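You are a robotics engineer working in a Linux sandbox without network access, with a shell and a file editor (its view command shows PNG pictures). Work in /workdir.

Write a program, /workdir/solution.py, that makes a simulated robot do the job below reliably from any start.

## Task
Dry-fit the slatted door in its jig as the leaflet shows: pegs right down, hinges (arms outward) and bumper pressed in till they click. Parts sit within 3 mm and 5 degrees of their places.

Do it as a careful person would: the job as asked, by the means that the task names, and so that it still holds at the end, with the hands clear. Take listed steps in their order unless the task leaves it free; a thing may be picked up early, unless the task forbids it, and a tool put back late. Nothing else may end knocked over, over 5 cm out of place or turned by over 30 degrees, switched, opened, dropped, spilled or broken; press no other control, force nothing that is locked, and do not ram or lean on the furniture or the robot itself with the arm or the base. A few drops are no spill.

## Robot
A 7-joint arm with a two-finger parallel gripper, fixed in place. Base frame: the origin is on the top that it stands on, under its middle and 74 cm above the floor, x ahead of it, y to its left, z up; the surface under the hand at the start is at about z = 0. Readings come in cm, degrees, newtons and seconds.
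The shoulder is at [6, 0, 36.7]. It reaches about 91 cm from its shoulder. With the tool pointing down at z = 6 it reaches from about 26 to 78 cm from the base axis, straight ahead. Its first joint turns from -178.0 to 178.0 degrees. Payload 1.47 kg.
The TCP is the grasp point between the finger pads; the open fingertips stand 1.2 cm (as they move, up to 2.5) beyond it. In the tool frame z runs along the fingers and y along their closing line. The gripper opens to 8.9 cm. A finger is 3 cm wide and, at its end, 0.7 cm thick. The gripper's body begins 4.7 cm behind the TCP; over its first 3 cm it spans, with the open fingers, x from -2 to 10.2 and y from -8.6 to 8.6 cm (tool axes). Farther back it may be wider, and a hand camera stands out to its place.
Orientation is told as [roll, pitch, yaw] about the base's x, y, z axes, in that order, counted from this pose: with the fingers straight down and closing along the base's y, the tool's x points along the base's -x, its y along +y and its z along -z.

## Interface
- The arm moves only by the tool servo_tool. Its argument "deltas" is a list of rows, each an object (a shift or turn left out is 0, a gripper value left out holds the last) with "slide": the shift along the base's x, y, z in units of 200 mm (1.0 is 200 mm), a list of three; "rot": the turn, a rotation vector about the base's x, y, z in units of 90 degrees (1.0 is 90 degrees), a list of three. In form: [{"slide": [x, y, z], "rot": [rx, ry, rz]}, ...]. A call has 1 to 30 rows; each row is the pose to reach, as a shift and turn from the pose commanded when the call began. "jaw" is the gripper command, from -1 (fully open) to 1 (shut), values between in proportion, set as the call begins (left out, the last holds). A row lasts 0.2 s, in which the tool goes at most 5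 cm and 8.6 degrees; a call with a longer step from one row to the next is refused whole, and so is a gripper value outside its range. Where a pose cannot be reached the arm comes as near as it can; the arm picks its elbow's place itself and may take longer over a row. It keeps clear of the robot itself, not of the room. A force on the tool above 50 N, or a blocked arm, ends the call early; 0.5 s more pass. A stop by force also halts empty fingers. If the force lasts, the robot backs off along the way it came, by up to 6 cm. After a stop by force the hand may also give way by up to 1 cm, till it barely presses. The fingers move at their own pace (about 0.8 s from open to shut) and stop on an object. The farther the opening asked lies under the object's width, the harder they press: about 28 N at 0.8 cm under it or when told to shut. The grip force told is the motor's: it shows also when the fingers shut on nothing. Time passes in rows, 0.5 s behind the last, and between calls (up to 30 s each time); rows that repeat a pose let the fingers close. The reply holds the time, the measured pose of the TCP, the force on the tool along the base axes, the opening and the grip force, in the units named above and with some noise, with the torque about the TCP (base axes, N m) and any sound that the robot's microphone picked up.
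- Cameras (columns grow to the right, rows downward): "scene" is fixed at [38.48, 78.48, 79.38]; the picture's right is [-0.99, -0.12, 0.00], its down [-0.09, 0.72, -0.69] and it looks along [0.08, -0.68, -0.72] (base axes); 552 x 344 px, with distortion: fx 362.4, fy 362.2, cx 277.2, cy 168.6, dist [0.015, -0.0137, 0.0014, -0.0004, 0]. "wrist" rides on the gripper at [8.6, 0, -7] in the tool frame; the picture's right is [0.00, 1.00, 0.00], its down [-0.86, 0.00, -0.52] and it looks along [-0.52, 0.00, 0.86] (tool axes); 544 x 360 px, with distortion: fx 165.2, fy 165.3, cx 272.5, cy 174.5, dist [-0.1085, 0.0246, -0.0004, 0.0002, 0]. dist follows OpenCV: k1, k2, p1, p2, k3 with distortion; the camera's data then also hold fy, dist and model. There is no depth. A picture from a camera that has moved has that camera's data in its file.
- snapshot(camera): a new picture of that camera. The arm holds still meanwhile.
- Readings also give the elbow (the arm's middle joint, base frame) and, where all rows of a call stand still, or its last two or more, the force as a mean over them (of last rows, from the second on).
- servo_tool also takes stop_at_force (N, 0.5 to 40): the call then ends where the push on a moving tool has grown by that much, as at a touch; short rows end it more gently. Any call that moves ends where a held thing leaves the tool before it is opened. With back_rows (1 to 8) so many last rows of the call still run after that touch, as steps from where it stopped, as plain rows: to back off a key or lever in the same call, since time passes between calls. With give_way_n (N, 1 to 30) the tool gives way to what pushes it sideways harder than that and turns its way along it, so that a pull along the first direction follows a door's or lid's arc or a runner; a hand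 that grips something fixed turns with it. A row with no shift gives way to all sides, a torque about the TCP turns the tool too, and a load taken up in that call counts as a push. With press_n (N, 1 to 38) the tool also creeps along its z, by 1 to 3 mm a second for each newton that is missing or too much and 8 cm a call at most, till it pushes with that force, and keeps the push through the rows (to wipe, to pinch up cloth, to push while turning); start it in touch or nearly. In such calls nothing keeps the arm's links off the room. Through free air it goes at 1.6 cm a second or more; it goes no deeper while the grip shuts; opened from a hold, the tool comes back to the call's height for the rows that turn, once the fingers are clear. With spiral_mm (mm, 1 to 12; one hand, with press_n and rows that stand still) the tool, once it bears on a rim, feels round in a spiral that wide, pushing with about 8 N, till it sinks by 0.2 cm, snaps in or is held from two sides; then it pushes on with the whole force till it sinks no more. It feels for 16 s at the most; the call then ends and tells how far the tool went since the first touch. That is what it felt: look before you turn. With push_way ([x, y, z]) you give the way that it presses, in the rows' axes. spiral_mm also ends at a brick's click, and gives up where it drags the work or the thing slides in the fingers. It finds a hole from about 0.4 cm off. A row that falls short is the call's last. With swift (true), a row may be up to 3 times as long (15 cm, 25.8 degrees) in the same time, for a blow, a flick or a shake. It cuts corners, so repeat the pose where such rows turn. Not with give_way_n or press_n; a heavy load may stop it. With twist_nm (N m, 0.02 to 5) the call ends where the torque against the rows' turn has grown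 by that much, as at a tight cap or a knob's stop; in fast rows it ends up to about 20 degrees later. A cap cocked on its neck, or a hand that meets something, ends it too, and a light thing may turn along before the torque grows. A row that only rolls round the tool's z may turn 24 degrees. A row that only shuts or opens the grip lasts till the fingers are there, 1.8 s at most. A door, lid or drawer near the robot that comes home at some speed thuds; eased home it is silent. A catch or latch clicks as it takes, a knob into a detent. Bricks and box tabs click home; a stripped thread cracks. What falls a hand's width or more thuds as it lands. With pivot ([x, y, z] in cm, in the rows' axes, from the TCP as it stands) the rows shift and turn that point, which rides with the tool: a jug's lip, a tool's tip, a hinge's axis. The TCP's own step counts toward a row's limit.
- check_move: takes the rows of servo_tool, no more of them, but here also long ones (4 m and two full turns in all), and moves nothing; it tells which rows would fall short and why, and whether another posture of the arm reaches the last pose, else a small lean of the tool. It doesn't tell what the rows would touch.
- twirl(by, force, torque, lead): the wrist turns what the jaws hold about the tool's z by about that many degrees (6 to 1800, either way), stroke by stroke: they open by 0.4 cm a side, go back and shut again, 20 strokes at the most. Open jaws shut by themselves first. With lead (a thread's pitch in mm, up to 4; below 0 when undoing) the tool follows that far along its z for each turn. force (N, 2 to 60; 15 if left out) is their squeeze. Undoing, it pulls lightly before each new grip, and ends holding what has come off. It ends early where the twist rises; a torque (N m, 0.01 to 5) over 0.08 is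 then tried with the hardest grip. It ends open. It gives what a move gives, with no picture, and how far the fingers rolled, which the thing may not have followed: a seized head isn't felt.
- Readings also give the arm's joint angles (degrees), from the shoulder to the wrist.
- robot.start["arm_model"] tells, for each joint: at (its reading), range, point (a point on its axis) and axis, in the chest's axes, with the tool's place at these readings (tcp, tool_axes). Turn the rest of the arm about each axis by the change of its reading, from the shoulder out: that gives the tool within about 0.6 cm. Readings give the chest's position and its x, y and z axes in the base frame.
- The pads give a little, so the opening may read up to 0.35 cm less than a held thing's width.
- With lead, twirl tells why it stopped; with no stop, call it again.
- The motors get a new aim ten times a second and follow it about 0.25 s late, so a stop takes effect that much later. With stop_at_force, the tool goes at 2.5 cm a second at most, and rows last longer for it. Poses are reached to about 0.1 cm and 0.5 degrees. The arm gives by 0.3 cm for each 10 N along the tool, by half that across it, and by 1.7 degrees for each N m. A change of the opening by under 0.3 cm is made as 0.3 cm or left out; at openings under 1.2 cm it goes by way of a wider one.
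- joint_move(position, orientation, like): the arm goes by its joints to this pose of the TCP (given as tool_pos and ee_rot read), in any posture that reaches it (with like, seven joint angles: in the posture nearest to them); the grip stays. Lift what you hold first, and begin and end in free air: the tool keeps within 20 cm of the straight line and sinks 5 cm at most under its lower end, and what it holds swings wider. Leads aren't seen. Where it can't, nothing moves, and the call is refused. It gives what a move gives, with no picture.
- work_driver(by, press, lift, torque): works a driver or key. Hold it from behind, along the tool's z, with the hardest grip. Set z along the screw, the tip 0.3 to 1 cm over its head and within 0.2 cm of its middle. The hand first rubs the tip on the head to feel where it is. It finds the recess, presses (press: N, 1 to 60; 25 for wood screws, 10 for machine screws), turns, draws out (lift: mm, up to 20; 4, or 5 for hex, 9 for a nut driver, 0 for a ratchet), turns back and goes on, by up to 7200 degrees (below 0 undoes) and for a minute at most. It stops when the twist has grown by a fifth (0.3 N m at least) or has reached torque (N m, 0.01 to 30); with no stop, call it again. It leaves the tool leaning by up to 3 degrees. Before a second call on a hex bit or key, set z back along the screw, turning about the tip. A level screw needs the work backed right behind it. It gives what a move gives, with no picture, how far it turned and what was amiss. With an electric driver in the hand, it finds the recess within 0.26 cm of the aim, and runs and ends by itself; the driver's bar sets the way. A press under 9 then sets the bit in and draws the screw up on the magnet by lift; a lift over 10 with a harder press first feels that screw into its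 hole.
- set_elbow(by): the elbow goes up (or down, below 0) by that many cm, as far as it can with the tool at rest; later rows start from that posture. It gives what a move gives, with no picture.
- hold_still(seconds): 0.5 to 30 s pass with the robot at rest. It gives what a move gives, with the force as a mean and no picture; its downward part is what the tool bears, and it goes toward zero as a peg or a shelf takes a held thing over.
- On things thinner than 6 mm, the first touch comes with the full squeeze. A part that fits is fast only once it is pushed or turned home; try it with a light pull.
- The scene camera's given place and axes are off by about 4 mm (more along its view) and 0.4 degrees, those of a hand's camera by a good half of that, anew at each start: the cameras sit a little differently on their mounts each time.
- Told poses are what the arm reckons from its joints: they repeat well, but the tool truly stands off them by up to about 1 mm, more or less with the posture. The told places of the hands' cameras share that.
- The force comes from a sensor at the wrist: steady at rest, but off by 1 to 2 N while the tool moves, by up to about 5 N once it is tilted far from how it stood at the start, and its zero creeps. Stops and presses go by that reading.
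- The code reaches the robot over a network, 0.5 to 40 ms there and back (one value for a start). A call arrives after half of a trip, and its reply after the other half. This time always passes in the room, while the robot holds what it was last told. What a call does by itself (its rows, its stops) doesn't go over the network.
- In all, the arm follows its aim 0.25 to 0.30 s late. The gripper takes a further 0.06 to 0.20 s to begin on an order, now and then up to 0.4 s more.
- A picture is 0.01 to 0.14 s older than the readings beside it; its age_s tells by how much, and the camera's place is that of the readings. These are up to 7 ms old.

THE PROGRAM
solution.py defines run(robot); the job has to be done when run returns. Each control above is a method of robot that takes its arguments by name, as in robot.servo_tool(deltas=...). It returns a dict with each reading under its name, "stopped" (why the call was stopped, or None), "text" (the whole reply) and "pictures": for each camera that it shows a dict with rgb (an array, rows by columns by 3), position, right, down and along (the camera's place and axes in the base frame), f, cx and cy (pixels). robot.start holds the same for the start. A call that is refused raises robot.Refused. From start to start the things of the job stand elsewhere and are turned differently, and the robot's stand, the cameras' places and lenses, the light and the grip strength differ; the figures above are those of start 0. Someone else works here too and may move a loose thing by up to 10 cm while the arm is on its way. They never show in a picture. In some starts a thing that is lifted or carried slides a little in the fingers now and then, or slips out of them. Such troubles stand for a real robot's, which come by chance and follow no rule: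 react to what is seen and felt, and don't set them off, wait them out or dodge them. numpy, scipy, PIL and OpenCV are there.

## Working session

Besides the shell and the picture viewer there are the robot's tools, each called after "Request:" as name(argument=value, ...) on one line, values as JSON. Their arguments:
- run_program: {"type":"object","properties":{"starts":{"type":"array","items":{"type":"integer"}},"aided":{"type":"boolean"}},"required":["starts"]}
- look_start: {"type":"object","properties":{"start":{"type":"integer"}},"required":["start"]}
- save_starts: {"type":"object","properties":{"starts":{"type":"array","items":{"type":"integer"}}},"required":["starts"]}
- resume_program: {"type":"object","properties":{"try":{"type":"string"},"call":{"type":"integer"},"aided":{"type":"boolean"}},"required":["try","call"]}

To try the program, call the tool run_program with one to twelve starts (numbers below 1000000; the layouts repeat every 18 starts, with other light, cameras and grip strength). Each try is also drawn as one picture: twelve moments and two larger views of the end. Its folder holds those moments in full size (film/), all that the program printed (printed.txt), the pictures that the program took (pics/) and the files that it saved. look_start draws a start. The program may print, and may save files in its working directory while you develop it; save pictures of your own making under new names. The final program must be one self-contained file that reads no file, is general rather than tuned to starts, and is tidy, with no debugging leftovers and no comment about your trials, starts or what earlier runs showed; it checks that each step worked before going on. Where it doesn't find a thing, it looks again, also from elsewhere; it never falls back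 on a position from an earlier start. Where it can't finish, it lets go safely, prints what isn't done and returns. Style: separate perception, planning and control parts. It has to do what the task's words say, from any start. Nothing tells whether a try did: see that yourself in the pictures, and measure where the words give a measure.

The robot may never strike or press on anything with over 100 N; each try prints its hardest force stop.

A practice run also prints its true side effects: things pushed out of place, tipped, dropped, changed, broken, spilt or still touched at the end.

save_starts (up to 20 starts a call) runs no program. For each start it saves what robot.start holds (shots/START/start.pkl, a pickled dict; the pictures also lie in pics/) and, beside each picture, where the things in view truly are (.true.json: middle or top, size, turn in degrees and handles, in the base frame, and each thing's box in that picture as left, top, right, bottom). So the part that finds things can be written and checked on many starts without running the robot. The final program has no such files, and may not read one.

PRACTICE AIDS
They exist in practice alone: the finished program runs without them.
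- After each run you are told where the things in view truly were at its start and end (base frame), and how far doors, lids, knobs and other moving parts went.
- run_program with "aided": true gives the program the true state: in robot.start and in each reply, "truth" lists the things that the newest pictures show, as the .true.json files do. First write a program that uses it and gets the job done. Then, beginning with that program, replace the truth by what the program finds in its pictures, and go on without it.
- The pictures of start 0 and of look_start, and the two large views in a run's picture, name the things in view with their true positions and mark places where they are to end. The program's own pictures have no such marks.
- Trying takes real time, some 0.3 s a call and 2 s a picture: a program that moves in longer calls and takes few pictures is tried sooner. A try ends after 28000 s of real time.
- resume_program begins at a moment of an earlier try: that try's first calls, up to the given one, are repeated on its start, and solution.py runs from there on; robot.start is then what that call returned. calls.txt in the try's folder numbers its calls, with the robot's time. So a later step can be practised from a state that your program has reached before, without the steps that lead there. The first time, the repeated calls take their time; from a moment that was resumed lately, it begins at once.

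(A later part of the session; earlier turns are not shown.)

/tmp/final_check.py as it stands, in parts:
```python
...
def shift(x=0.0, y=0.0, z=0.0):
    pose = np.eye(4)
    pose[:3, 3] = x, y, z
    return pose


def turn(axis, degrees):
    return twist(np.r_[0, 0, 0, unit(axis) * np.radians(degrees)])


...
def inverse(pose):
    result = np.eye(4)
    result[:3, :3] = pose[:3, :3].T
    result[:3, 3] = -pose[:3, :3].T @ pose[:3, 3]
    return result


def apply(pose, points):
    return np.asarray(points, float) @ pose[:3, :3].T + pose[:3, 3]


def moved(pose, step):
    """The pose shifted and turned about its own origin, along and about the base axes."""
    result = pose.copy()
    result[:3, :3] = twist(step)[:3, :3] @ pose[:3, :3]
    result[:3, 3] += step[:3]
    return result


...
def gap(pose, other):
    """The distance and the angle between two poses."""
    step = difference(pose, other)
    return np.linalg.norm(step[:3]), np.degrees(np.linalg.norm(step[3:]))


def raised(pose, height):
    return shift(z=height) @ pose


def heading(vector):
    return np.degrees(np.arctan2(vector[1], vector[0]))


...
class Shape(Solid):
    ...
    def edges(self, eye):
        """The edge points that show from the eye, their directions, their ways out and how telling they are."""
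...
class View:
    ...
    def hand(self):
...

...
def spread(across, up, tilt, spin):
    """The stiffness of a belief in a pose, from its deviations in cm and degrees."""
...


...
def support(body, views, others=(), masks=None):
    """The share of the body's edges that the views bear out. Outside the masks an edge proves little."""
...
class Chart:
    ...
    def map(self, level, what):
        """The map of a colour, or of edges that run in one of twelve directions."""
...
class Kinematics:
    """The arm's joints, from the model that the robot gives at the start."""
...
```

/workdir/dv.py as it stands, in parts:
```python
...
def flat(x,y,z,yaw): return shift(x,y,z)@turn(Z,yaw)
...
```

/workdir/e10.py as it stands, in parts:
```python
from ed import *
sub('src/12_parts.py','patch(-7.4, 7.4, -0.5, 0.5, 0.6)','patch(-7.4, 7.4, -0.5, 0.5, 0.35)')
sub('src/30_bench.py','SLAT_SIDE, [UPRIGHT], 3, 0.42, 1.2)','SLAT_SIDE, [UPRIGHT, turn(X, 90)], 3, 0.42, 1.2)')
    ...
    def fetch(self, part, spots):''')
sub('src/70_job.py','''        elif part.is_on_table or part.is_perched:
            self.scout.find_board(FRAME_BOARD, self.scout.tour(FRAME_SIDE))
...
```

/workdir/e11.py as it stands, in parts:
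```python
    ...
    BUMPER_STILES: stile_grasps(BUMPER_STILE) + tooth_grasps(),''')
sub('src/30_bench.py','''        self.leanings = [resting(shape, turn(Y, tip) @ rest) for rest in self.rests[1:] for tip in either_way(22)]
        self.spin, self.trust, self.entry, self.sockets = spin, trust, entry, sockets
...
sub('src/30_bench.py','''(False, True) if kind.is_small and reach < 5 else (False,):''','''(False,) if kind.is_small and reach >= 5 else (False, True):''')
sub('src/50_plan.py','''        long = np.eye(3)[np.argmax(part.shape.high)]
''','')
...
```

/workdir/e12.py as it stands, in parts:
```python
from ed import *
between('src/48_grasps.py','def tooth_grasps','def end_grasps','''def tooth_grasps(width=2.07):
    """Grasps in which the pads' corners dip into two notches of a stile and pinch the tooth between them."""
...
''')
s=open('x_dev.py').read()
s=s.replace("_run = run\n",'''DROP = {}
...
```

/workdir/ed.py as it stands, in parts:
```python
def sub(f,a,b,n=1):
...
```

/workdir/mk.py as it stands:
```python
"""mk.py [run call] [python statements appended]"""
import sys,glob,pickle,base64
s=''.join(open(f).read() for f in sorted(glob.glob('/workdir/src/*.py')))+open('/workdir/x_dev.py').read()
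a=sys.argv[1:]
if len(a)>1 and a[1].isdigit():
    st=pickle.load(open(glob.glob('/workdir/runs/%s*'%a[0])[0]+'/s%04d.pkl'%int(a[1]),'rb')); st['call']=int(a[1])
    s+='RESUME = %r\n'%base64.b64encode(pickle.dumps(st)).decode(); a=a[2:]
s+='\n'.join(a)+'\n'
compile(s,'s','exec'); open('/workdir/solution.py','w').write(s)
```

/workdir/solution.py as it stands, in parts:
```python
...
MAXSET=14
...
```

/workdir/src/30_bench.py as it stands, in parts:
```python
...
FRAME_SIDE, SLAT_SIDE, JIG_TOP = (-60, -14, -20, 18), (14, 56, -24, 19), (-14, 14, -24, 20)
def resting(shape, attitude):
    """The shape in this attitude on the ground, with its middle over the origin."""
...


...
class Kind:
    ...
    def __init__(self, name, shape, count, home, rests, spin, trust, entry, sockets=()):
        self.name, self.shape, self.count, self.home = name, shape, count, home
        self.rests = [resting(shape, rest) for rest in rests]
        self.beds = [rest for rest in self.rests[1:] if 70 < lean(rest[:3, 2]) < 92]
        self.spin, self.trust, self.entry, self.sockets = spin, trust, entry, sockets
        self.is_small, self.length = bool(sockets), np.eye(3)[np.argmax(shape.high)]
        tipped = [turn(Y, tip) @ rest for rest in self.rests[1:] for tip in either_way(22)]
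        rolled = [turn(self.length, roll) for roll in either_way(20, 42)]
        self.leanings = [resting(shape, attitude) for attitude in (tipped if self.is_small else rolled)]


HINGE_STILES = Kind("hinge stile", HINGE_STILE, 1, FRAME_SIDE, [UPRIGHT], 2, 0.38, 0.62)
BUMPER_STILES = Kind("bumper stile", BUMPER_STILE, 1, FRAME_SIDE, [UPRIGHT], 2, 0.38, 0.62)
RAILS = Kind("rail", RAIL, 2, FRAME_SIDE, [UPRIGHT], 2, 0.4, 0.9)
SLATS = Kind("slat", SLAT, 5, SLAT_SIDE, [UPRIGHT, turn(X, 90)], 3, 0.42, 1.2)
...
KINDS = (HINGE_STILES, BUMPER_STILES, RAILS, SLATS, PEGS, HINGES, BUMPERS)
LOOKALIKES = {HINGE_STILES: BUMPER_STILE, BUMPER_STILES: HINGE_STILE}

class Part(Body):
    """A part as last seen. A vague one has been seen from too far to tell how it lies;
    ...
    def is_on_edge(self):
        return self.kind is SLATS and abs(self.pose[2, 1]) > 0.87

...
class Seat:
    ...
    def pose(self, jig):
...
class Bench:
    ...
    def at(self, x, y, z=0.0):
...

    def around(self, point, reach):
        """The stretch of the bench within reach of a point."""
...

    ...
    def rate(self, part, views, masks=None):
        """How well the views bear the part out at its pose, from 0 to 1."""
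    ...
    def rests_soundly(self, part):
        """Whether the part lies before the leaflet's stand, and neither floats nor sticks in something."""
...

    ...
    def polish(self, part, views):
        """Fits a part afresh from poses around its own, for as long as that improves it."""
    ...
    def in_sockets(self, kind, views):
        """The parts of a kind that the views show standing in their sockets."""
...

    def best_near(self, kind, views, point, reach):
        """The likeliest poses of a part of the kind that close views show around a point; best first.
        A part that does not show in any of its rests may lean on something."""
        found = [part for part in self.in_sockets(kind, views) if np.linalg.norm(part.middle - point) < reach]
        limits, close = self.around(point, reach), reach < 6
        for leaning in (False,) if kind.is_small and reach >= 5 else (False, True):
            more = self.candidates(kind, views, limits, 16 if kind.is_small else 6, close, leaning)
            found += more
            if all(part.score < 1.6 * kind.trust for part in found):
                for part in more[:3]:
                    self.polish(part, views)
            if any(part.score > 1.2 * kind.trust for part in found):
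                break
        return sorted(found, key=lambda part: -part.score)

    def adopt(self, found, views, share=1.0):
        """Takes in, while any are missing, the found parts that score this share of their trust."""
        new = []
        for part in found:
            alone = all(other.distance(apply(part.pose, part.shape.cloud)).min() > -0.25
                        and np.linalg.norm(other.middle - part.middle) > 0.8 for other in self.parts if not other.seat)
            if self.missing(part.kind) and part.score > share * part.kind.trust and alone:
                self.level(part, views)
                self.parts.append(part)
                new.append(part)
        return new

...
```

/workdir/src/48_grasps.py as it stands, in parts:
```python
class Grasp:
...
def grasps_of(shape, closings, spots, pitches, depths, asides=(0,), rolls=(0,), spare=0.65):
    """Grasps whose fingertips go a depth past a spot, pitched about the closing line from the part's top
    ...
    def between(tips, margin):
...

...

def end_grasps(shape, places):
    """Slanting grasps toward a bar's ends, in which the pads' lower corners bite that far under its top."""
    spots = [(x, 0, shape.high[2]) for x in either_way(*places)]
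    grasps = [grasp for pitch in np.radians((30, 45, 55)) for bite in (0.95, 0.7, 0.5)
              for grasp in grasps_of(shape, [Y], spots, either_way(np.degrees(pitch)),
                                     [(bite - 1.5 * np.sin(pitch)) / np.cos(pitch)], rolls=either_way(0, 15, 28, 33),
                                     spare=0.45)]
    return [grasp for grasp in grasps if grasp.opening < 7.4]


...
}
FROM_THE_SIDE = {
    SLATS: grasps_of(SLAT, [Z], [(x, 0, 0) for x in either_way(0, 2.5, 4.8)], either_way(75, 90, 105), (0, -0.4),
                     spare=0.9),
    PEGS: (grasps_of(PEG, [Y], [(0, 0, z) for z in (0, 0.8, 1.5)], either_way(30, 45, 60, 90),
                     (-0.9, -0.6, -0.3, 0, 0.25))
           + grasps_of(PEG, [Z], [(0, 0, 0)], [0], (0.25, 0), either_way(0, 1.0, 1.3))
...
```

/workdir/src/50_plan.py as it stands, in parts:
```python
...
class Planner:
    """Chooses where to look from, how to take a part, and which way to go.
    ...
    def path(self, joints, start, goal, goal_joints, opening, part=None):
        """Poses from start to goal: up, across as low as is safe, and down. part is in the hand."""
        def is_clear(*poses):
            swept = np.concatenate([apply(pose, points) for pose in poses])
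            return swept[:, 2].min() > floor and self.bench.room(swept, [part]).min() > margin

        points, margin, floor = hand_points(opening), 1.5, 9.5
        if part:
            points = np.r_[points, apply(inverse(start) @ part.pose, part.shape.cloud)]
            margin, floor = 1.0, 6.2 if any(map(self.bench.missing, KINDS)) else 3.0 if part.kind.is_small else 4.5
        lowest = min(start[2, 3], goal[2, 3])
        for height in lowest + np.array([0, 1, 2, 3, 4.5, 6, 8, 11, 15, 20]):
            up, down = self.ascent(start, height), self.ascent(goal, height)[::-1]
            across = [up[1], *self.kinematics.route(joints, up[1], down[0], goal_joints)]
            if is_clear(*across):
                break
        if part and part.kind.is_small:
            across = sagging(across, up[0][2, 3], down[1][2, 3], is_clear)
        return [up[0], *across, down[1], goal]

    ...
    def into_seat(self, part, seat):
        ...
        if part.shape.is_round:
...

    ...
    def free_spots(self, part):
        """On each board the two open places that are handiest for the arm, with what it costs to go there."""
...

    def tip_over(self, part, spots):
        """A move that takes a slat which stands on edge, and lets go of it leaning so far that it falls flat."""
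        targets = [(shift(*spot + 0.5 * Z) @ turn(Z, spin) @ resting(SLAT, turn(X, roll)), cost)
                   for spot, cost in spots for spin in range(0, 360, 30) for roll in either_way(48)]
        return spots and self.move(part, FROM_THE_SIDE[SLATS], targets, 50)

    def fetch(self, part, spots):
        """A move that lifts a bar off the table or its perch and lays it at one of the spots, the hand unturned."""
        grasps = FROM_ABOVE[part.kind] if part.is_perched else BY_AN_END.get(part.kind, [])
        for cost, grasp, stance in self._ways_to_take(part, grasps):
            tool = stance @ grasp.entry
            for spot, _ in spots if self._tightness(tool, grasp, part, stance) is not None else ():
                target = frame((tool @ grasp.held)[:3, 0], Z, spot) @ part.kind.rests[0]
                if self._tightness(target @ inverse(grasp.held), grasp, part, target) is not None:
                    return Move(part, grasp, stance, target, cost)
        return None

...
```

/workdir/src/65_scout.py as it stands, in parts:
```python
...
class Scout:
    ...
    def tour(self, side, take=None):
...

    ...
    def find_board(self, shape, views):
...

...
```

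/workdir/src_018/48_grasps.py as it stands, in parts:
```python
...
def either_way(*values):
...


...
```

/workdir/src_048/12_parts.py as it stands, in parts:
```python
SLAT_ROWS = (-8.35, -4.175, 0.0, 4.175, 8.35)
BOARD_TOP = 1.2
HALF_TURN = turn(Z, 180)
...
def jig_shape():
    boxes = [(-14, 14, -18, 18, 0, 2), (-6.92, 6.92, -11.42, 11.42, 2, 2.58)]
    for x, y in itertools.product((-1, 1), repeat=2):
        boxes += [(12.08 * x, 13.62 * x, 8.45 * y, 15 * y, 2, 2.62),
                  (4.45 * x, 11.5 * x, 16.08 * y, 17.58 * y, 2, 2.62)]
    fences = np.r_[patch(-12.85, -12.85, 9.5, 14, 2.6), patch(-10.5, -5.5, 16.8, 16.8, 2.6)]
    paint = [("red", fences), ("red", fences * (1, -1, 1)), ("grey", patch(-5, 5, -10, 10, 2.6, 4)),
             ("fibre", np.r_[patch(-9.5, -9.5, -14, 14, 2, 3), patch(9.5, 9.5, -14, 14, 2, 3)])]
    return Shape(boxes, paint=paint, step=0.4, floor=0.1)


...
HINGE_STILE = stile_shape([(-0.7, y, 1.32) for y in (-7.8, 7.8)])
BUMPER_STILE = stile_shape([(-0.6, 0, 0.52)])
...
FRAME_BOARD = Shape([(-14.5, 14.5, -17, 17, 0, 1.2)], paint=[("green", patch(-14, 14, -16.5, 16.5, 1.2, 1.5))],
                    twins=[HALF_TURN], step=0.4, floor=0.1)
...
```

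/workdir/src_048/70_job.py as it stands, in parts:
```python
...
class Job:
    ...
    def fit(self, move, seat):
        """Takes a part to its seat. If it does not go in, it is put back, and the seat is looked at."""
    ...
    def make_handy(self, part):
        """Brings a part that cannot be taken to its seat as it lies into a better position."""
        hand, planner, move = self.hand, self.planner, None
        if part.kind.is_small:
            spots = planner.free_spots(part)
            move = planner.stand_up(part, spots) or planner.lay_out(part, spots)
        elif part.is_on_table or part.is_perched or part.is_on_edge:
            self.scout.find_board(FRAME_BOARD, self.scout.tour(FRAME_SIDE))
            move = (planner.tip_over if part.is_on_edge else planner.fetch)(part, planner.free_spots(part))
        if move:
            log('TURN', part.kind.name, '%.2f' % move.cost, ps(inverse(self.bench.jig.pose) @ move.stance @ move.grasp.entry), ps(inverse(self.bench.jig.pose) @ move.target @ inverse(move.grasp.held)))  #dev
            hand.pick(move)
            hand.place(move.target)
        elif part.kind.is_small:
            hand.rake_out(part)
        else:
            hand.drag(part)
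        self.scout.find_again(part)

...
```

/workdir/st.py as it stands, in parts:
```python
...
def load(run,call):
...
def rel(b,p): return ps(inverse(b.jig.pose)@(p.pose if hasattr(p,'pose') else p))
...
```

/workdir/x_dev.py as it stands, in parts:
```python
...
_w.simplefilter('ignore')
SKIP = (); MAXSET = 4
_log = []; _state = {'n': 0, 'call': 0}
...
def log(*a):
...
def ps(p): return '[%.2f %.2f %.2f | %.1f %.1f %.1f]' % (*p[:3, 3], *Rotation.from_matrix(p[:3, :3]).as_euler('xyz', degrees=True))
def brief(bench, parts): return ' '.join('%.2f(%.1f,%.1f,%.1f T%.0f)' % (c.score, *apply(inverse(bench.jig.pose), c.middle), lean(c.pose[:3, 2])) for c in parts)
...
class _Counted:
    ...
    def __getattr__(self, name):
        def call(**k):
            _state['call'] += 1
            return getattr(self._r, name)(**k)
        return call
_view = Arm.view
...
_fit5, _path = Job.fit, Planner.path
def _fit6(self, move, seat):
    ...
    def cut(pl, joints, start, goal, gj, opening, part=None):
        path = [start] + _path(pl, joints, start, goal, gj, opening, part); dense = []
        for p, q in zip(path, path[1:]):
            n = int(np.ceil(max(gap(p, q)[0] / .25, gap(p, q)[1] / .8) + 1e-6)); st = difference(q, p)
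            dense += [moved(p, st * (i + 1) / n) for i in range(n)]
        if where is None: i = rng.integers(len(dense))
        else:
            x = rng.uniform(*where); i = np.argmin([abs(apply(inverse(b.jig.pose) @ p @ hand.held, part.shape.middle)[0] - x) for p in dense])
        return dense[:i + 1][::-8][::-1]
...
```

```bash
cd /workdir; cp -r src src_051; cat > e13.py <<'E'
from ed import *
B='src/30_bench.py'
sub(B,'either_way(20, 42)]','either_way(30, 90)]')
sub(B,'''LOOKALIKES = {HINGE_STILES: BUMPER_STILE, BUMPER_STILES: HINGE_STILE}''','''STILES = (HINGE_STILES, BUMPER_STILES)
LOOKALIKES = {HINGE_STILES: BUMPER_STILE, BUMPER_STILES: HINGE_STILE}''')
sub(B,'''        return self.kind is SLATS and abs(self.pose[2, 1]) > 0.87''','''        return not self.kind.is_small and abs(self.pose[2, 2]) < 0.8''')
between(B,'    def best_near(','    def adopt(','''    def in_gap(self, kind, views, along):
        """The poses that the views allow for a stile wedged lengthwise between the jig and its board; best first."""
        found, masks = [], self.masks(views)
        for x, y, spin, roll in itertools.product((-16.3, -15), {0, round(along)}, (0, 180), range(-140, 141, 20)):
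            part = Part(kind, self.jig.pose @ shift(x, y, 2.5) @ turn(Z, spin) @ turn(Y, roll))
            fit(part, views, spread(1, 1, 20, 20), (6, 4, 3, 2), self.bodies)
            if support(part, views, self.bodies) > 0.7 * kind.trust and self.rests_soundly(part):
                part.score = self.rate(part, views, masks)
                found.append(part)
        return sorted(found, key=lambda part: -part.score)

    def _sightings(self, kind, views, point, reach):
        """Lists of candidates around a point: in the kind's rests, then wedged, then leaning on something."""
        search = functools.partial(self.candidates, kind, views, self.around(point, reach),
                                   16 if kind.is_small else 6, reach < 6)
        x, y, _ = apply(inverse(self.jig.pose), point)
        yield search()
        if kind in STILES and abs(x + 15.7) < reach:
            yield self.in_gap(kind, views, y)
        if reach < 5 if kind.is_small else reach > 10:
            yield search(leaning=True)

    def best_near(self, kind, views, point, reach):
        """The likeliest poses of a part of the kind that close views show around a point; best first."""
        found = [part for part in self.in_sockets(kind, views) if np.linalg.norm(part.middle - point) < reach]
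        for more in self._sightings(kind, views, point, reach):
            found += more
            if all(part.score < 1.6 * kind.trust for part in found):
                for part in more[:3]:
                    self.polish(part, views)
            if any(part.score > 1.2 * kind.trust for part in found):
                break
        return sorted(found, key=lambda part: -part.score)

''')
G='src/48_grasps.py'
sub(G,'''def end_grasps(shape, places):''','''def edge_grasps(kind):
    """Grasps of a stile or a rail by its faces, from one of its long edges."""
    across = heading(kind.length) + 90
    return grasps_of(kind.shape, [Z], [along * kind.length for along in either_way(0, 2.09)],
                     [across + side + slant for side in (0, 180) for slant in either_way(0, 15)],
                     np.array([2, 1.3, 0.9]) - min(kind.shape.high[:2]), spare=0.45)


def end_grasps(shape, places):''')
sub(G,'''FROM_THE_SIDE = {
''','''FROM_THE_SIDE = {
    **{kind: edge_grasps(kind) for kind in (*STILES, RAILS)},
''')
P='src/50_plan.py'
sub(P,'''        """Poses from start to goal: up, across as low as is safe, and down. part is in the hand."""''','''        """Poses from start to goal: up, across as low as is safe, and down. part is in the hand.
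        A stile goes across at a slant, so that it would bridge the gap beside the jig if it fell."""''')
sub(P,'''        lowest = min(start[2, 3], goal[2, 3])
''','''        lowest, slant = min(start[2, 3], goal[2, 3]), np.copysign(np.radians(20), joints[6] + goal_joints[6])
''')
sub(P,'''            if is_clear(*across):
''','''            if part and part.kind in STILES and gap(start, goal)[0] > 6:
                across = [up[1], *(moved(pose, np.r_[0, 0, 0, slant * Z]) for pose in across), down[0]]
            if is_clear(*across):
''')
between(P,'    def tip_over(','    def fetch(','''    def tip_over(self, part, spots):
        """A move that takes a bar which stands on edge, and lets go of it leaning so far that it falls flat.
        A slat goes to one of the spots, a longer bar lengthwise onto the jig's pad."""
        length = part.kind.length
        if part.kind is SLATS:
            places = [(shift(*spot) @ turn(Z, spin), cost) for spot, cost in spots for spin in range(0, 360, 30)]
        else:
            places = [(self.bench.jig.pose @ shift(z=PAD_TOP) @ turn(Z, spin - heading(length)), 0)
                      for spin in either_way(90)]
        targets = [(raised(place, 0.5) @ resting(part.shape, turn(length, roll)), cost)
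                   for place, cost in places for roll in either_way(48)]
        return places and self.move(part, FROM_THE_SIDE[part.kind], targets, 50)

''')
sub('src/12_parts.py','BOARD_TOP = 1.2','BOARD_TOP, PAD_TOP = 1.2, 2.58')
sub('src/12_parts.py','11.42, 2, 2.58)]','11.42, 2, PAD_TOP)]')
sub('src/70_job.py','''        elif part.is_on_table or part.is_perched or part.is_on_edge:
            self.scout.find_board(FRAME_BOARD, self.scout.tour(FRAME_SIDE))
            move = (planner.tip_over if part.is_on_edge else planner.fetch)(part, planner.free_spots(part))''','''        elif part.is_on_table or part.is_perched or part.is_on_edge:
            if part.kind not in STILES:
                self.scout.find_board(FRAME_BOARD, self.scout.tour(FRAME_SIDE))
            move = (planner.tip_over if part.is_on_edge else planner.fetch)(part, planner.free_spots(part))''')
s=open('x_dev.py').read()
s=s.replace("            _state['call'] += 1\n","            _state['call'] += 1\n            if _time.time() - _T0 > WATCH: raise RuntimeError('watchdog')\n")
s=s.replace("SKIP = (); MAXSET = 4","SKIP = (); MAXSET = 4; WATCH = 1e9; _T0 = _time.time(); NOSKEW = False")
s=s.replace("        path = [start] + _path(pl, joints, start, goal, gj, opening, part); dense = []\n","""        global STILES
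        keep = STILES
        if NOSKEW and where is not None and rng.random() < NOSKEW: STILES = (); log('NOSKEW')
        path = [start] + _path(pl, joints, start, goal, gj, opening, part); dense = []; STILES = keep
""")
open('x_dev.py','w').write(s)
E
python3 e13.py; cat > t114.py <<'E'
from cov import *
from multiprocessing import Pool
C=[(2000,66),(2002,64),(2003,67),(2004,67),(2005,67),(2007,65),(2008,64),(2006,66)]
def one(c):
    b,V,F=load('051_start%d'%c[0],c[1]); K=HINGE_STILES if c[1]<100 else BUMPER_STILES
    pl=Planner(Kinematics(pickle.load(open('shots/%d/start.pkl'%(c[0]%18),'rb'))),b)
    t=time.time(); F=b.best_near(K,V,b.at(-14,0.3,5),14); t=time.time()-t
    A=b.adopt(F[:1],V); out=''
    if A:
        p=A[0]; m=pl.into_seat(p,b.seats[0]); how='seat'
        if not m and p.is_on_edge: m=pl.tip_over(p,pl.free_spots(p)); how='tip'
        out=m and (how,'%.2f'%m.cost,ps(m.grasp.entry),rel(b,m.stance@m.grasp.entry),rel(b,m.target@inverse(m.grasp.held)))
    print(c,'%.0fs'%t,brief(b,F[:1]),out,flush=True)
print({k.name:len(g) for k,g in FROM_THE_SIDE.items()})
with Pool(2) as P: P.map(one,C)
E
OMP_NUM_THREADS=1 timeout 400 python3 t114.py
```

```text
{'hinge stile': 108, 'bumper stile': 108, 'rail': 108, 'slat': 120, 'peg': 174, 'hinge': 1658, 'bumper': 538}
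(2002, 64) 13s 0.58(-14.9,-0.2,2.6 T137) ('tip', '2.00', '[-4.11 0.00 0.00 | 90.00 0.00 90.00]', '[-11.91 -0.22 5.40 | -132.51 0.14 89.78]', '[2.75 -0.00 8.59 | 138.00 0.00 -90.00]')
(2000, 66) 17s 0.56(-14.9,-0.2,2.6 T135) ('tip', '1.84', '[-4.11 0.00 0.00 | 90.00 0.00 90.00]', '[-11.98 -0.24 5.49 | -134.62 0.04 90.10]', '[2.75 0.00 8.59 | 138.00 0.00 -90.00]')
(2004, 67) 15s 0.63(-15.6,-0.2,2.6 T94) ('tip', '1.48', '[3.58 0.96 0.00 | 90.00 0.00 -75.00]', '[-15.84 0.82 6.15 | -176.36 -15.28 -91.20]', '[2.40 0.96 8.20 | 137.01 -11.09 -79.84]')
(2003, 67) 34s 0.32(-16.4,0.4,2.9 T127) 
(2005, 67) 15s 0.62(-16.3,0.7,2.4 T49) None
(2008, 64) 15s 0.61(-14.8,-0.1,2.6 T55) ('tip', '1.43', '[3.71 -0.00 0.00 | 90.00 0.00 -90.00]', '[-12.69 -0.05 5.61 | 144.45 -0.06 -89.98]', '[2.48 0.00 8.29 | 138.00 0.00 -90.00]')
(2007, 65) 20s 0.59(-14.8,-0.1,2.5 T47) ('tip', '1.47', '[4.11 -0.00 0.00 | 90.00 0.00 -90.00]', '[-12.01 -0.07 5.54 | 136.78 -0.05 -90.01]', '[2.75 0.00 8.59 | 138.00 0.00 -90.00]')
(2006, 66) 20s 0.55(-16.2,0.4,3.5 T13) ('seat', '0.65', '[0.00 0.00 2.25 | 180.00 0.00 -90.00]', '[-15.66 0.41 5.70 | 167.09 0.03 -90.10]', '[-9.50 -0.00 5.15 | 180.00 0.00 -90.00]')
```

```bash
cd /workdir; python3 mk.py 'SKIP=range(2,16)' 'MAXSET=4' 'WATCH=1100' 'NOSKEW=0.35' 'DROP={0:[(-18,-13.5)],1:[(-18,-13.5),None]}'
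```

```text
(no output)
```

Request:
run_program(starts=[2009,2010,2011,2012,2013,2014,2015,2016,2017])

```text
start 2009: the program ran to its end; ended at 591 s after 226 calls; force stops 0; side effects: none; picture: runs/052_start2009/film.png
truly, at the start (base frame, cm): door jig middle [48.8, 7.8, 1.4], turned 135.0 degrees; hinge stile middle [68.9, -11.6, 2.1], turned 135.0 degrees; bumper stile middle [63.2, -6.0, 2.1], turned 135.0 degrees; half-lap rail middle [78.6, -14.3, 2.1], turned -137.0 degrees; half-lap rail middle [78.3, -23.8, 2.1], turned -135.0 degrees; walnut slat middle [29.6, 16.8, 1.8], turned -135.0 degrees; walnut slat middle [26.0, 20.4, 1.8], turned -135.0 degrees; walnut slat middle [22.5, 23.9, 1.8], turned -135.0 degrees; walnut slat middle [19.0, 27.4, 1.8], turned -135.0 degrees; walnut slat middle [15.4, 31.0, 1.8], turned -135.0 degrees; press-in hinge middle [40.9, 32.0, 4.5], turned 135.0 degrees; press-in hinge middle [34.5, 38.3, 4.5], turned 135.0 degrees; push-in bumper middle [29.4, 43.5, 2.6], turned 135.0 degrees; slat parts board middle [27.6, 29.0, 1.3], turned 135.0 degrees
truly, at the end (base frame, cm): door jig middle [48.8, 7.8, 1.4], turned 135.0 degrees; hinge stile middle [55.5, 1.0, 3.0], turned 135.0 degrees; bumper stile middle [61.8, -5.0, 2.1], turned -47.0 degrees; half-lap rail middle [78.6, -14.3, 2.1], turned -137.0 degrees; half-lap rail middle [78.3, -23.8, 2.1], turned -135.0 degrees; walnut slat middle [29.6, 16.8, 1.8], turned -135.0 degrees; walnut slat middle [26.0, 20.4, 1.8], turned -135.0 degrees; walnut slat middle [22.5, 23.9, 1.8], turned -135.0 degrees; walnut slat middle [19.0, 27.4, 1.8], turned -135.0 degrees; walnut slat middle [15.4, 31.0, 1.8], turned -135.0 degrees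; press-in hinge middle [40.9, 32.0, 4.5], turned 135.0 degrees; press-in hinge middle [34.5, 38.3, 4.5], turned 135.0 degrees; door leaflet middle [29.6, -20.5, 13.3], turned 140.0 degrees; frame parts board middle [71.4, -14.2, 0.6], turned 135.0 degrees
raise RuntimeError('watchdog')
                                   ^^^^^^^^^^^^^^^^^^^^^^^^^^^^^^
RuntimeError: watchdog

calls 227 real 1105 cpu 246 setbacks 2

start 2010: the program ran to its end; ended at 329 s after 167 calls; force stops 0; side effects: none; picture: runs/052_start2010/film.png
truly, at the start (base frame, cm): door jig middle [35.0, -29.0, 1.4], turned 90.0 degrees; hinge stile middle [34.2, -57.8, 2.1], turned 92.0 degrees; bumper stile middle [33.9, -49.8, 2.1], turned 92.0 degrees; half-lap rail middle [32.4, -65.6, 2.1], turned -178.0 degrees; half-lap rail middle [32.6, -73.1, 2.1], turned -178.0 degrees; walnut slat middle [27.8, -9.0, 1.8], turned 180.0 degrees; walnut slat middle [27.8, -4.0, 1.8], turned 180.0 degrees; walnut slat middle [27.8, 1.0, 1.8], turned 180.0 degrees; walnut slat middle [27.8, 6.0, 1.8], turned 180.0 degrees; walnut slat middle [27.8, 11.0, 1.8], turned 180.0 degrees; corner peg middle [39.5, -9.0, 3.0], turned 90.0 degrees; corner peg middle [39.5, -5.0, 3.0], turned 90.0 degrees; corner peg middle [39.5, -1.0, 3.0], turned 90.0 degrees; corner peg middle [39.5, 3.0, 3.0], turned 90.0 degrees; press-in hinge middle [52.5, -8.7, 2.0], turned 15.0 degrees; press-in hinge middle [46.5, 2.7, 4.5], turned 90.0 degrees
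truly, at the end (base frame, cm): door jig middle [35.0, -29.0, 1.4], turned 90.0 degrees; hinge stile middle [35.0, -38.5, 3.0], turned 90.0 degrees; bumper stile middle [35.0, -19.5, 3.0], turned 90.0 degrees; half-lap rail middle [32.4, -65.6, 2.1], turned -178.0 degrees; half-lap rail middle [32.6, -73.1, 2.1], turned -178.0 degrees; walnut slat middle [27.8, -9.0, 1.8], turned 180.0 degrees; walnut slat middle [27.8, -4.0, 1.8], turned 180.0 degrees; walnut slat middle [27.8, 1.0, 1.8], turned 180.0 degrees; walnut slat middle [27.8, 6.0, 1.8], turned 180.0 degrees; walnut slat middle [27.8, 11.0, 1.8], turned 180.0 degrees; corner peg middle [39.5, -9.0, 3.0], turned 90.0 degrees; corner peg middle [39.5, -5.0, 3.0], turned 90.0 degrees; corner peg middle [39.5, -1.0, 3.0], turned 90.0 degrees; corner peg middle [39.5, 3.0, 3.0], turned 90.0 degrees; press-in hinge middle [52.5, -8.7, 2.0], turned 15.0 degrees; press-in hinge middle [46.5, 2.7, 4.5], turned 90.0 degrees
Done: the door is dry-fitted.
calls 167 real 610 cpu 59 setbacks 3

start 2011: the program ran to its end; ended at 386 s after 204 calls; force stops 0; side effects: none; picture: runs/052_start2011/film.png
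truly, at the start (base frame, cm): door jig middle [40.0, 26.0, 1.4], turned 90.0 degrees; hinge stile middle [40.2, -2.8, 2.1], turned 93.0 degrees; bumper stile middle [39.8, 5.2, 2.1], turned 93.0 degrees; half-lap rail middle [33.6, -10.2, 2.1], turned -177.0 degrees; half-lap rail middle [33.5, -20.8, 2.1], turned -159.0 degrees; walnut slat middle [32.8, 46.0, 1.8], turned -180.0 degrees; walnut slat middle [32.8, 51.0, 1.8], turned -180.0 degrees; walnut slat middle [32.8, 56.0, 1.8], turned -180.0 degrees; walnut slat middle [32.8, 61.0, 1.8], turned -180.0 degrees; walnut slat middle [32.8, 66.0, 1.8], turned -180.0 degrees; corner peg middle [44.5, 46.0, 3.0], turned 90.0 degrees; corner peg middle [44.5, 50.0, 3.0], turned 90.0 degrees; corner peg middle [44.5, 54.0, 3.0], turned 90.0 degrees; corner peg middle [44.5, 58.0, 3.0], turned 90.0 degrees; press-in hinge middle [51.5, 48.7, 4.5], turned 90.0 degrees; press-in hinge middle [51.5, 57.7, 4.5], turned 90.0 degrees
truly, at the end (base frame, cm): door jig middle [40.0, 26.0, 1.4], turned 90.0 degrees; hinge stile middle [40.0, 16.5, 3.0], turned 90.0 degrees; bumper stile middle [40.0, 35.5, 3.0], turned 90.0 degrees; half-lap rail middle [33.6, -10.2, 2.1], turned -177.0 degrees; half-lap rail middle [33.5, -20.8, 2.1], turned -159.0 degrees; walnut slat middle [32.8, 46.0, 1.8], turned -180.0 degrees; walnut slat middle [32.8, 51.0, 1.8], turned -180.0 degrees; walnut slat middle [32.8, 56.0, 1.8], turned -180.0 degrees; walnut slat middle [32.8, 61.0, 1.8], turned -180.0 degrees; walnut slat middle [32.8, 66.0, 1.8], turned -180.0 degrees; corner peg middle [44.5, 46.0, 3.0], turned 90.0 degrees; corner peg middle [44.5, 50.0, 3.0], turned 90.0 degrees; corner peg middle [44.5, 54.0, 3.0], turned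 90.0 degrees; corner peg middle [44.5, 58.0, 3.0], turned 90.0 degrees; press-in hinge middle [51.5, 48.7, 4.5], turned 90.0 degrees; press-in hinge middle [51.5, 57.7, 4.5], turned 90.0 degrees
Done: the door is dry-fitted.
calls 204 real 690 cpu 74 setbacks 3

start 2012: the program ran to its end; ended at 294 s after 162 calls; force stops 0; side effects: none; picture: runs/052_start2012/film.png
truly, at the start (base frame, cm): door jig middle [55.9, 7.8, 1.4], turned 135.0 degrees; hinge stile middle [75.9, -12.7, 2.1], turned 133.0 degrees; bumper stile middle [70.4, -6.9, 2.1], turned 133.0 degrees; half-lap rail middle [79.8, -19.7, 2.1], turned -137.0 degrees; half-lap rail middle [84.9, -25.2, 2.1], turned -137.0 degrees; walnut slat middle [36.6, 16.8, 1.8], turned -135.0 degrees; walnut slat middle [33.1, 20.4, 1.8], turned -135.0 degrees; walnut slat middle [29.6, 23.9, 1.8], turned -135.0 degrees; walnut slat middle [26.0, 27.4, 1.8], turned -135.0 degrees; walnut slat middle [22.5, 31.0, 1.8], turned -135.0 degrees; corner peg middle [44.9, 25.1, 3.0], turned 135.0 degrees; corner peg middle [42.1, 27.9, 3.0], turned 135.0 degrees; corner peg middle [39.3, 30.8, 3.0], turned 135.0 degrees; corner peg middle [36.4, 33.6, 3.0], turned 135.0 degrees; press-in hinge middle [47.9, 32.0, 4.5], turned 135.0 degrees; press-in hinge middle [41.6, 38.3, 4.5], turned 135.0 degrees
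truly, at the end (base frame, cm): door jig middle [55.9, 7.8, 1.4], turned 135.0 degrees; hinge stile middle [62.6, 1.1, 3.0], turned 135.0 degrees; bumper stile middle [49.2, 14.5, 3.0], turned 135.0 degrees; half-lap rail middle [79.8, -19.7, 2.1], turned -137.0 degrees; half-lap rail middle [84.9, -25.2, 2.1], turned -137.0 degrees; walnut slat middle [36.6, 16.8, 1.8], turned -135.0 degrees; walnut slat middle [33.1, 20.4, 1.8], turned -135.0 degrees; walnut slat middle [29.6, 23.9, 1.8], turned -135.0 degrees; walnut slat middle [26.0, 27.4, 1.8], turned -135.0 degrees; walnut slat middle [22.5, 31.0, 1.8], turned -135.0 degrees; corner peg middle [44.9, 25.1, 3.0], turned 135.0 degrees; corner peg middle [42.1, 27.9, 3.0], turned 135.0 degrees; corner peg middle [39.3, 30.8, 3.0], turned 135.0 degrees; corner peg middle [36.4, 33.6, 3.0], turned 135.0 degrees; press-in hinge middle [47.9, 32.0, 4.5], turned 135.0 degrees; press-in hinge middle [41.6, 38.3, 4.5], turned 135.0 degrees
Done: the door is dry-fitted.
calls 162 real 537 cpu 42 setbacks 3

start 2013: the program ran to its end; ended at 323 s after 170 calls; force stops 0; side effects: none; picture: runs/052_start2013/film.png
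truly, at the start (base frame, cm): door jig middle [48.8, 7.8, 1.4], turned 135.0 degrees; hinge stile middle [69.2, -12.9, 2.1], turned 137.0 degrees; bumper stile middle [63.4, -7.5, 2.1], turned 137.0 degrees; half-lap rail middle [73.6, -19.7, 2.1], turned -133.0 degrees; half-lap rail middle [79.1, -24.8, 2.1], turned -133.0 degrees; walnut slat middle [29.6, 16.8, 1.8], turned -135.0 degrees; walnut slat middle [26.0, 20.4, 1.8], turned -135.0 degrees; walnut slat middle [22.5, 23.9, 1.8], turned -135.0 degrees; walnut slat middle [19.0, 27.4, 1.8], turned -135.0 degrees; walnut slat middle [15.4, 31.0, 1.8], turned -135.0 degrees; corner peg middle [37.8, 25.1, 3.0], turned 135.0 degrees; corner peg middle [35.0, 27.9, 3.0], turned 135.0 degrees; corner peg middle [32.2, 30.8, 3.0], turned 135.0 degrees; corner peg middle [29.4, 33.6, 3.0], turned 135.0 degrees; press-in hinge middle [46.5, 35.3, 1.6], turned 132.0 degrees; press-in hinge middle [38.7, 42.9, 2.0], turned 67.0 degrees
truly, at the end (base frame, cm): door jig middle [48.8, 7.8, 1.4], turned 135.0 degrees; hinge stile middle [55.5, 1.1, 3.0], turned 135.0 degrees; bumper stile middle [42.1, 14.4, 3.0], turned 135.0 degrees; half-lap rail middle [73.6, -19.7, 2.1], turned -133.0 degrees; half-lap rail middle [79.1, -24.8, 2.1], turned -133.0 degrees; walnut slat middle [29.6, 16.8, 1.8], turned -135.0 degrees; walnut slat middle [26.0, 20.4, 1.8], turned -135.0 degrees; walnut slat middle [22.5, 23.9, 1.8], turned -135.0 degrees; walnut slat middle [19.0, 27.4, 1.8], turned -135.0 degrees; walnut slat middle [15.4, 31.0, 1.8], turned -135.0 degrees; corner peg middle [37.8, 25.1, 3.0], turned 135.0 degrees; corner peg middle [35.0, 27.9, 3.0], turned 135.0 degrees; corner peg middle [32.2, 30.8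, 3.0], turned 135.0 degrees; corner peg middle [29.4, 33.6, 3.0], turned 135.0 degrees; press-in hinge middle [46.5, 35.3, 1.6], turned 132.0 degrees; press-in hinge middle [38.7, 42.9, 2.0], turned 67.0 degrees
Done: the door is dry-fitted.
calls 170 real 646 cpu 62 setbacks 3

start 2014: the program ran to its end; ended at 318 s after 167 calls; force stops 0; side effects: none; picture: runs/052_start2014/film.png
truly, at the start (base frame, cm): door jig middle [45.0, -19.0, 1.4], turned 90.0 degrees; hinge stile middle [44.0, -47.4, 2.1], turned 89.0 degrees; bumper stile middle [44.1, -39.4, 2.1], turned 89.0 degrees; half-lap rail middle [41.9, -55.2, 2.1], turned 179.0 degrees; half-lap rail middle [50.3, -65.9, 2.1], turned -22.0 degrees; walnut slat middle [37.8, 1.0, 1.8], turned -180.0 degrees; walnut slat middle [37.8, 6.0, 1.8], turned -180.0 degrees; walnut slat middle [37.8, 11.0, 1.8], turned -180.0 degrees; walnut slat middle [37.8, 16.0, 1.8], turned -180.0 degrees; walnut slat middle [37.8, 21.0, 1.8], turned -180.0 degrees; corner peg middle [49.5, 1.0, 3.0], turned 90.0 degrees; corner peg middle [49.5, 5.0, 3.0], turned 90.0 degrees; corner peg middle [49.5, 13.0, 3.0], turned 90.0 degrees; press-in hinge middle [55.0, -3.1, 2.4], turned -103.0 degrees; press-in hinge middle [62.6, 13.8, 2.1], turned -12.0 degrees; push-in bumper middle [65.0, 18.1, 0.8], turned -35.0 degrees
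truly, at the end (base frame, cm): door jig middle [45.0, -19.0, 1.4], turned 90.0 degrees; hinge stile middle [45.0, -28.5, 3.0], turned 90.0 degrees; bumper stile middle [45.0, -9.5, 3.0], turned 90.0 degrees; half-lap rail middle [41.9, -55.2, 2.1], turned 179.0 degrees; half-lap rail middle [50.3, -65.9, 2.1], turned -22.0 degrees; walnut slat middle [37.8, 1.0, 1.8], turned -180.0 degrees; walnut slat middle [37.8, 6.0, 1.8], turned -180.0 degrees; walnut slat middle [37.8, 11.0, 1.8], turned -180.0 degrees; walnut slat middle [37.8, 16.0, 1.8], turned -180.0 degrees; walnut slat middle [37.8, 21.0, 1.8], turned -180.0 degrees; corner peg middle [49.5, 1.0, 3.0], turned 90.0 degrees; corner peg middle [49.5, 5.0, 3.0], turned 90.0 degrees; corner peg middle [49.5, 13.0, 3.0], turned 90.0 degrees; press-in hinge middle [55.0, -3.1, 2.4], turned -103.0 degrees; press-in hinge middle [62.6, 13.8, 2.1], turned -12.0 degrees; push-in bumper middle [65.0, 18.1, 0.8], turned -35.0 degrees
Done: the door is dry-fitted.
calls 167 real 637 cpu 84 setbacks 3

start 2015: the program ran to its end; ended at 315 s after 180 calls; force stops 0; side effects: none; picture: runs/052_start2015/film.png
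truly, at the start (base frame, cm): door jig middle [52.3, 11.3, 1.4], turned 135.0 degrees; hinge stile middle [72.4, -8.1, 2.1], turned 135.0 degrees; bumper stile middle [66.8, -2.4, 2.1], turned 135.0 degrees; half-lap rail middle [76.5, -15.0, 2.1], turned -135.0 degrees; half-lap rail middle [81.8, -20.3, 2.1], turned -135.0 degrees; walnut slat middle [33.4, 20.7, 1.8], turned -135.0 degrees; walnut slat middle [29.8, 24.2, 1.8], turned -135.0 degrees; walnut slat middle [26.3, 27.7, 1.8], turned -135.0 degrees; walnut slat middle [22.7, 31.3, 1.8], turned -135.0 degrees; walnut slat middle [19.2, 34.8, 1.8], turned -135.0 degrees; press-in hinge middle [44.7, 35.8, 4.5], turned 135.0 degrees; press-in hinge middle [40.4, 48.9, 2.0], turned 75.0 degrees; slat parts board middle [31.4, 32.8, 1.3], turned 135.0 degrees
truly, at the end (base frame, cm): door jig middle [52.3, 11.3, 1.4], turned 135.0 degrees; hinge stile middle [59.1, 4.6, 3.0], turned 135.0 degrees; bumper stile middle [45.6, 18.1, 3.0], turned 135.0 degrees; half-lap rail middle [76.5, -15.0, 2.1], turned -135.0 degrees; half-lap rail middle [81.8, -20.3, 2.1], turned -135.0 degrees; walnut slat middle [33.4, 20.7, 1.8], turned -135.0 degrees; walnut slat middle [29.8, 24.2, 1.8], turned -135.0 degrees; walnut slat middle [26.3, 27.7, 1.8], turned -135.0 degrees; walnut slat middle [22.7, 31.3, 1.8], turned -135.0 degrees; walnut slat middle [19.2, 34.8, 1.8], turned -135.0 degrees; corner peg middle [41.6, 29.0, 3.0], turned 135.0 degrees; press-in hinge middle [44.7, 35.8, 4.5], turned 135.0 degrees; press-in hinge middle [40.4, 48.9, 2.0], turned 75.0 degrees; frame parts board middle [75.0, -10.6, 0.6], turned 135.0 degrees; door leaflet middle [35.4, -19.5, 13.3], turned 123.0 degrees; slat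 parts board middle [31.4, 32.8, 1.3], turned 135.0 degrees
Done: the door is dry-fitted.
calls 180 real 600 cpu 61 setbacks 4

start 2016: the program ran to its end; ended at 353 s after 197 calls; force stops 0; side effects: none; picture: runs/052_start2016/film.png
truly, at the start (base frame, cm): door jig middle [48.8, 7.8, 1.4], turned 135.0 degrees; hinge stile middle [68.9, -11.6, 2.1], turned 135.0 degrees; bumper stile middle [63.2, -6.0, 2.1], turned 135.0 degrees; half-lap rail middle [73.0, -18.5, 2.1], turned -135.0 degrees; half-lap rail middle [78.3, -23.8, 2.1], turned -135.0 degrees; walnut slat middle [29.6, 16.8, 1.8], turned -135.0 degrees; walnut slat middle [26.0, 20.4, 1.8], turned -135.0 degrees; walnut slat middle [22.5, 23.9, 1.8], turned -135.0 degrees; walnut slat middle [19.0, 27.4, 1.8], turned -135.0 degrees; walnut slat middle [15.4, 31.0, 1.8], turned -135.0 degrees; corner peg middle [37.8, 25.1, 3.0], turned 135.0 degrees; corner peg middle [35.0, 27.9, 3.0], turned 135.0 degrees; corner peg middle [32.2, 30.8, 3.0], turned 135.0 degrees; corner peg middle [29.4, 33.6, 3.0], turned 135.0 degrees; press-in hinge middle [40.9, 32.0, 4.5], turned 135.0 degrees; press-in hinge middle [34.5, 38.3, 4.5], turned 135.0 degrees
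truly, at the end (base frame, cm): door jig middle [48.8, 7.8, 1.4], turned 135.0 degrees; hinge stile middle [55.5, 1.0, 3.0], turned 135.0 degrees; bumper stile middle [42.1, 14.5, 3.0], turned 135.0 degrees; half-lap rail middle [73.0, -18.5, 2.1], turned -135.0 degrees; half-lap rail middle [78.3, -23.8, 2.1], turned -135.0 degrees; walnut slat middle [29.6, 16.8, 1.8], turned -135.0 degrees; walnut slat middle [26.0, 20.4, 1.8], turned -135.0 degrees; walnut slat middle [22.5, 23.9, 1.8], turned -135.0 degrees; walnut slat middle [19.0, 27.4, 1.8], turned -135.0 degrees; walnut slat middle [15.4, 31.0, 1.8], turned -135.0 degrees; corner peg middle [37.8, 25.1, 3.0], turned 135.0 degrees; corner peg middle [35.0, 27.9, 3.0], turned 135.0 degrees; corner peg middle [32.2, 30.8, 3.0], turned 135.0 degrees; corner peg middle [29.4, 33.6, 3.0], turned 135.0 degrees; press-in hinge middle [40.9, 32.0, 4.5], turned 135.0 degrees; press-in hinge middle [34.5, 38.3, 4.5], turned 135.0 degrees
Done: the door is dry-fitted.
calls 197 real 655 cpu 56 setbacks 3

start 2017: the program ran to its end; ended at 313 s after 171 calls; force stops 0; side effects: none; picture: runs/052_start2017/film.png
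truly, at the start (base frame, cm): door jig middle [52.3, 4.2, 1.4], turned 135.0 degrees; hinge stile middle [72.4, -16.1, 2.1], turned 135.0 degrees; bumper stile middle [66.7, -10.4, 2.1], turned 135.0 degrees; half-lap rail middle [76.4, -23.0, 2.1], turned -135.0 degrees; half-lap rail middle [83.9, -29.0, 2.1], turned 39.0 degrees; walnut slat middle [34.3, 14.0, 1.8], turned -132.0 degrees; walnut slat middle [30.5, 17.3, 1.8], turned -132.0 degrees; walnut slat middle [26.8, 20.6, 1.8], turned -132.0 degrees; walnut slat middle [23.0, 23.9, 1.8], turned -132.0 degrees; walnut slat middle [19.3, 27.2, 1.8], turned -132.0 degrees; corner peg middle [42.0, 22.7, 3.0], turned 138.0 degrees; corner peg middle [39.0, 25.4, 3.0], turned 138.0 degrees; corner peg middle [36.0, 28.0, 3.0], turned 138.0 degrees; corner peg middle [33.0, 30.7, 3.0], turned 138.0 degrees; press-in hinge middle [44.6, 29.7, 4.5], turned 138.0 degrees; press-in hinge middle [37.9, 35.7, 4.5], turned 138.0 degrees
truly, at the end (base frame, cm): door jig middle [52.3, 4.2, 1.4], turned 135.0 degrees; hinge stile middle [59.1, -2.5, 3.0], turned 135.0 degrees; bumper stile middle [45.6, 11.0, 3.0], turned 135.0 degrees; half-lap rail middle [76.4, -23.0, 2.1], turned -135.0 degrees; half-lap rail middle [83.9, -29.0, 2.1], turned 39.0 degrees; walnut slat middle [34.3, 14.0, 1.8], turned -132.0 degrees; walnut slat middle [30.5, 17.3, 1.8], turned -132.0 degrees; walnut slat middle [26.8, 20.6, 1.8], turned -132.0 degrees; walnut slat middle [23.0, 23.9, 1.8], turned -132.0 degrees; walnut slat middle [19.3, 27.2, 1.8], turned -132.0 degrees; corner peg middle [42.0, 22.7, 3.0], turned 138.0 degrees; corner peg middle [39.0, 25.4, 3.0], turned 138.0 degrees; corner peg middle [36.0, 28.0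, 3.0], turned 138.0 degrees; corner peg middle [33.0, 30.7, 3.0], turned 138.0 degrees; press-in hinge middle [44.6, 29.7, 4.5], turned 138.0 degrees; press-in hinge middle [37.9, 35.7, 4.5], turned 138.0 degrees
Done: the door is dry-fitted.
calls 171 real 565 cpu 44 setbacks 3
```

```bash
cd /workdir; ls runs | tail -12; grep -n -i -E "noskew|drop|upside|turn" runs/052_start2009/log.txt | head -40
```

```text
051_start2006
051_start2007
051_start2008
052_start2009
052_start2010
052_start2011
052_start2012
052_start2013
052_start2014
052_start2015
052_start2016
052_start2017
19:52 NOSKEW
20:53 DROP 0 hinge stile [-16.94 -0.14 5.51 | -0.1 0.1 -0.1]
21:55 SETBACK dropped on purpose
33:103 NOSKEW
34:104 DROP 1 bumper stile [-13.75 -0.32 6.35 | 0.0 0.1 179.9]
35:106 SETBACK dropped on purpose
76:    return [(take or self.view)()]
81:    v = _view(self, *a, **k); v.call = _state['call']; _state['mount'] = self.mounts['wrist']; v.opening = self.opening; return v
```

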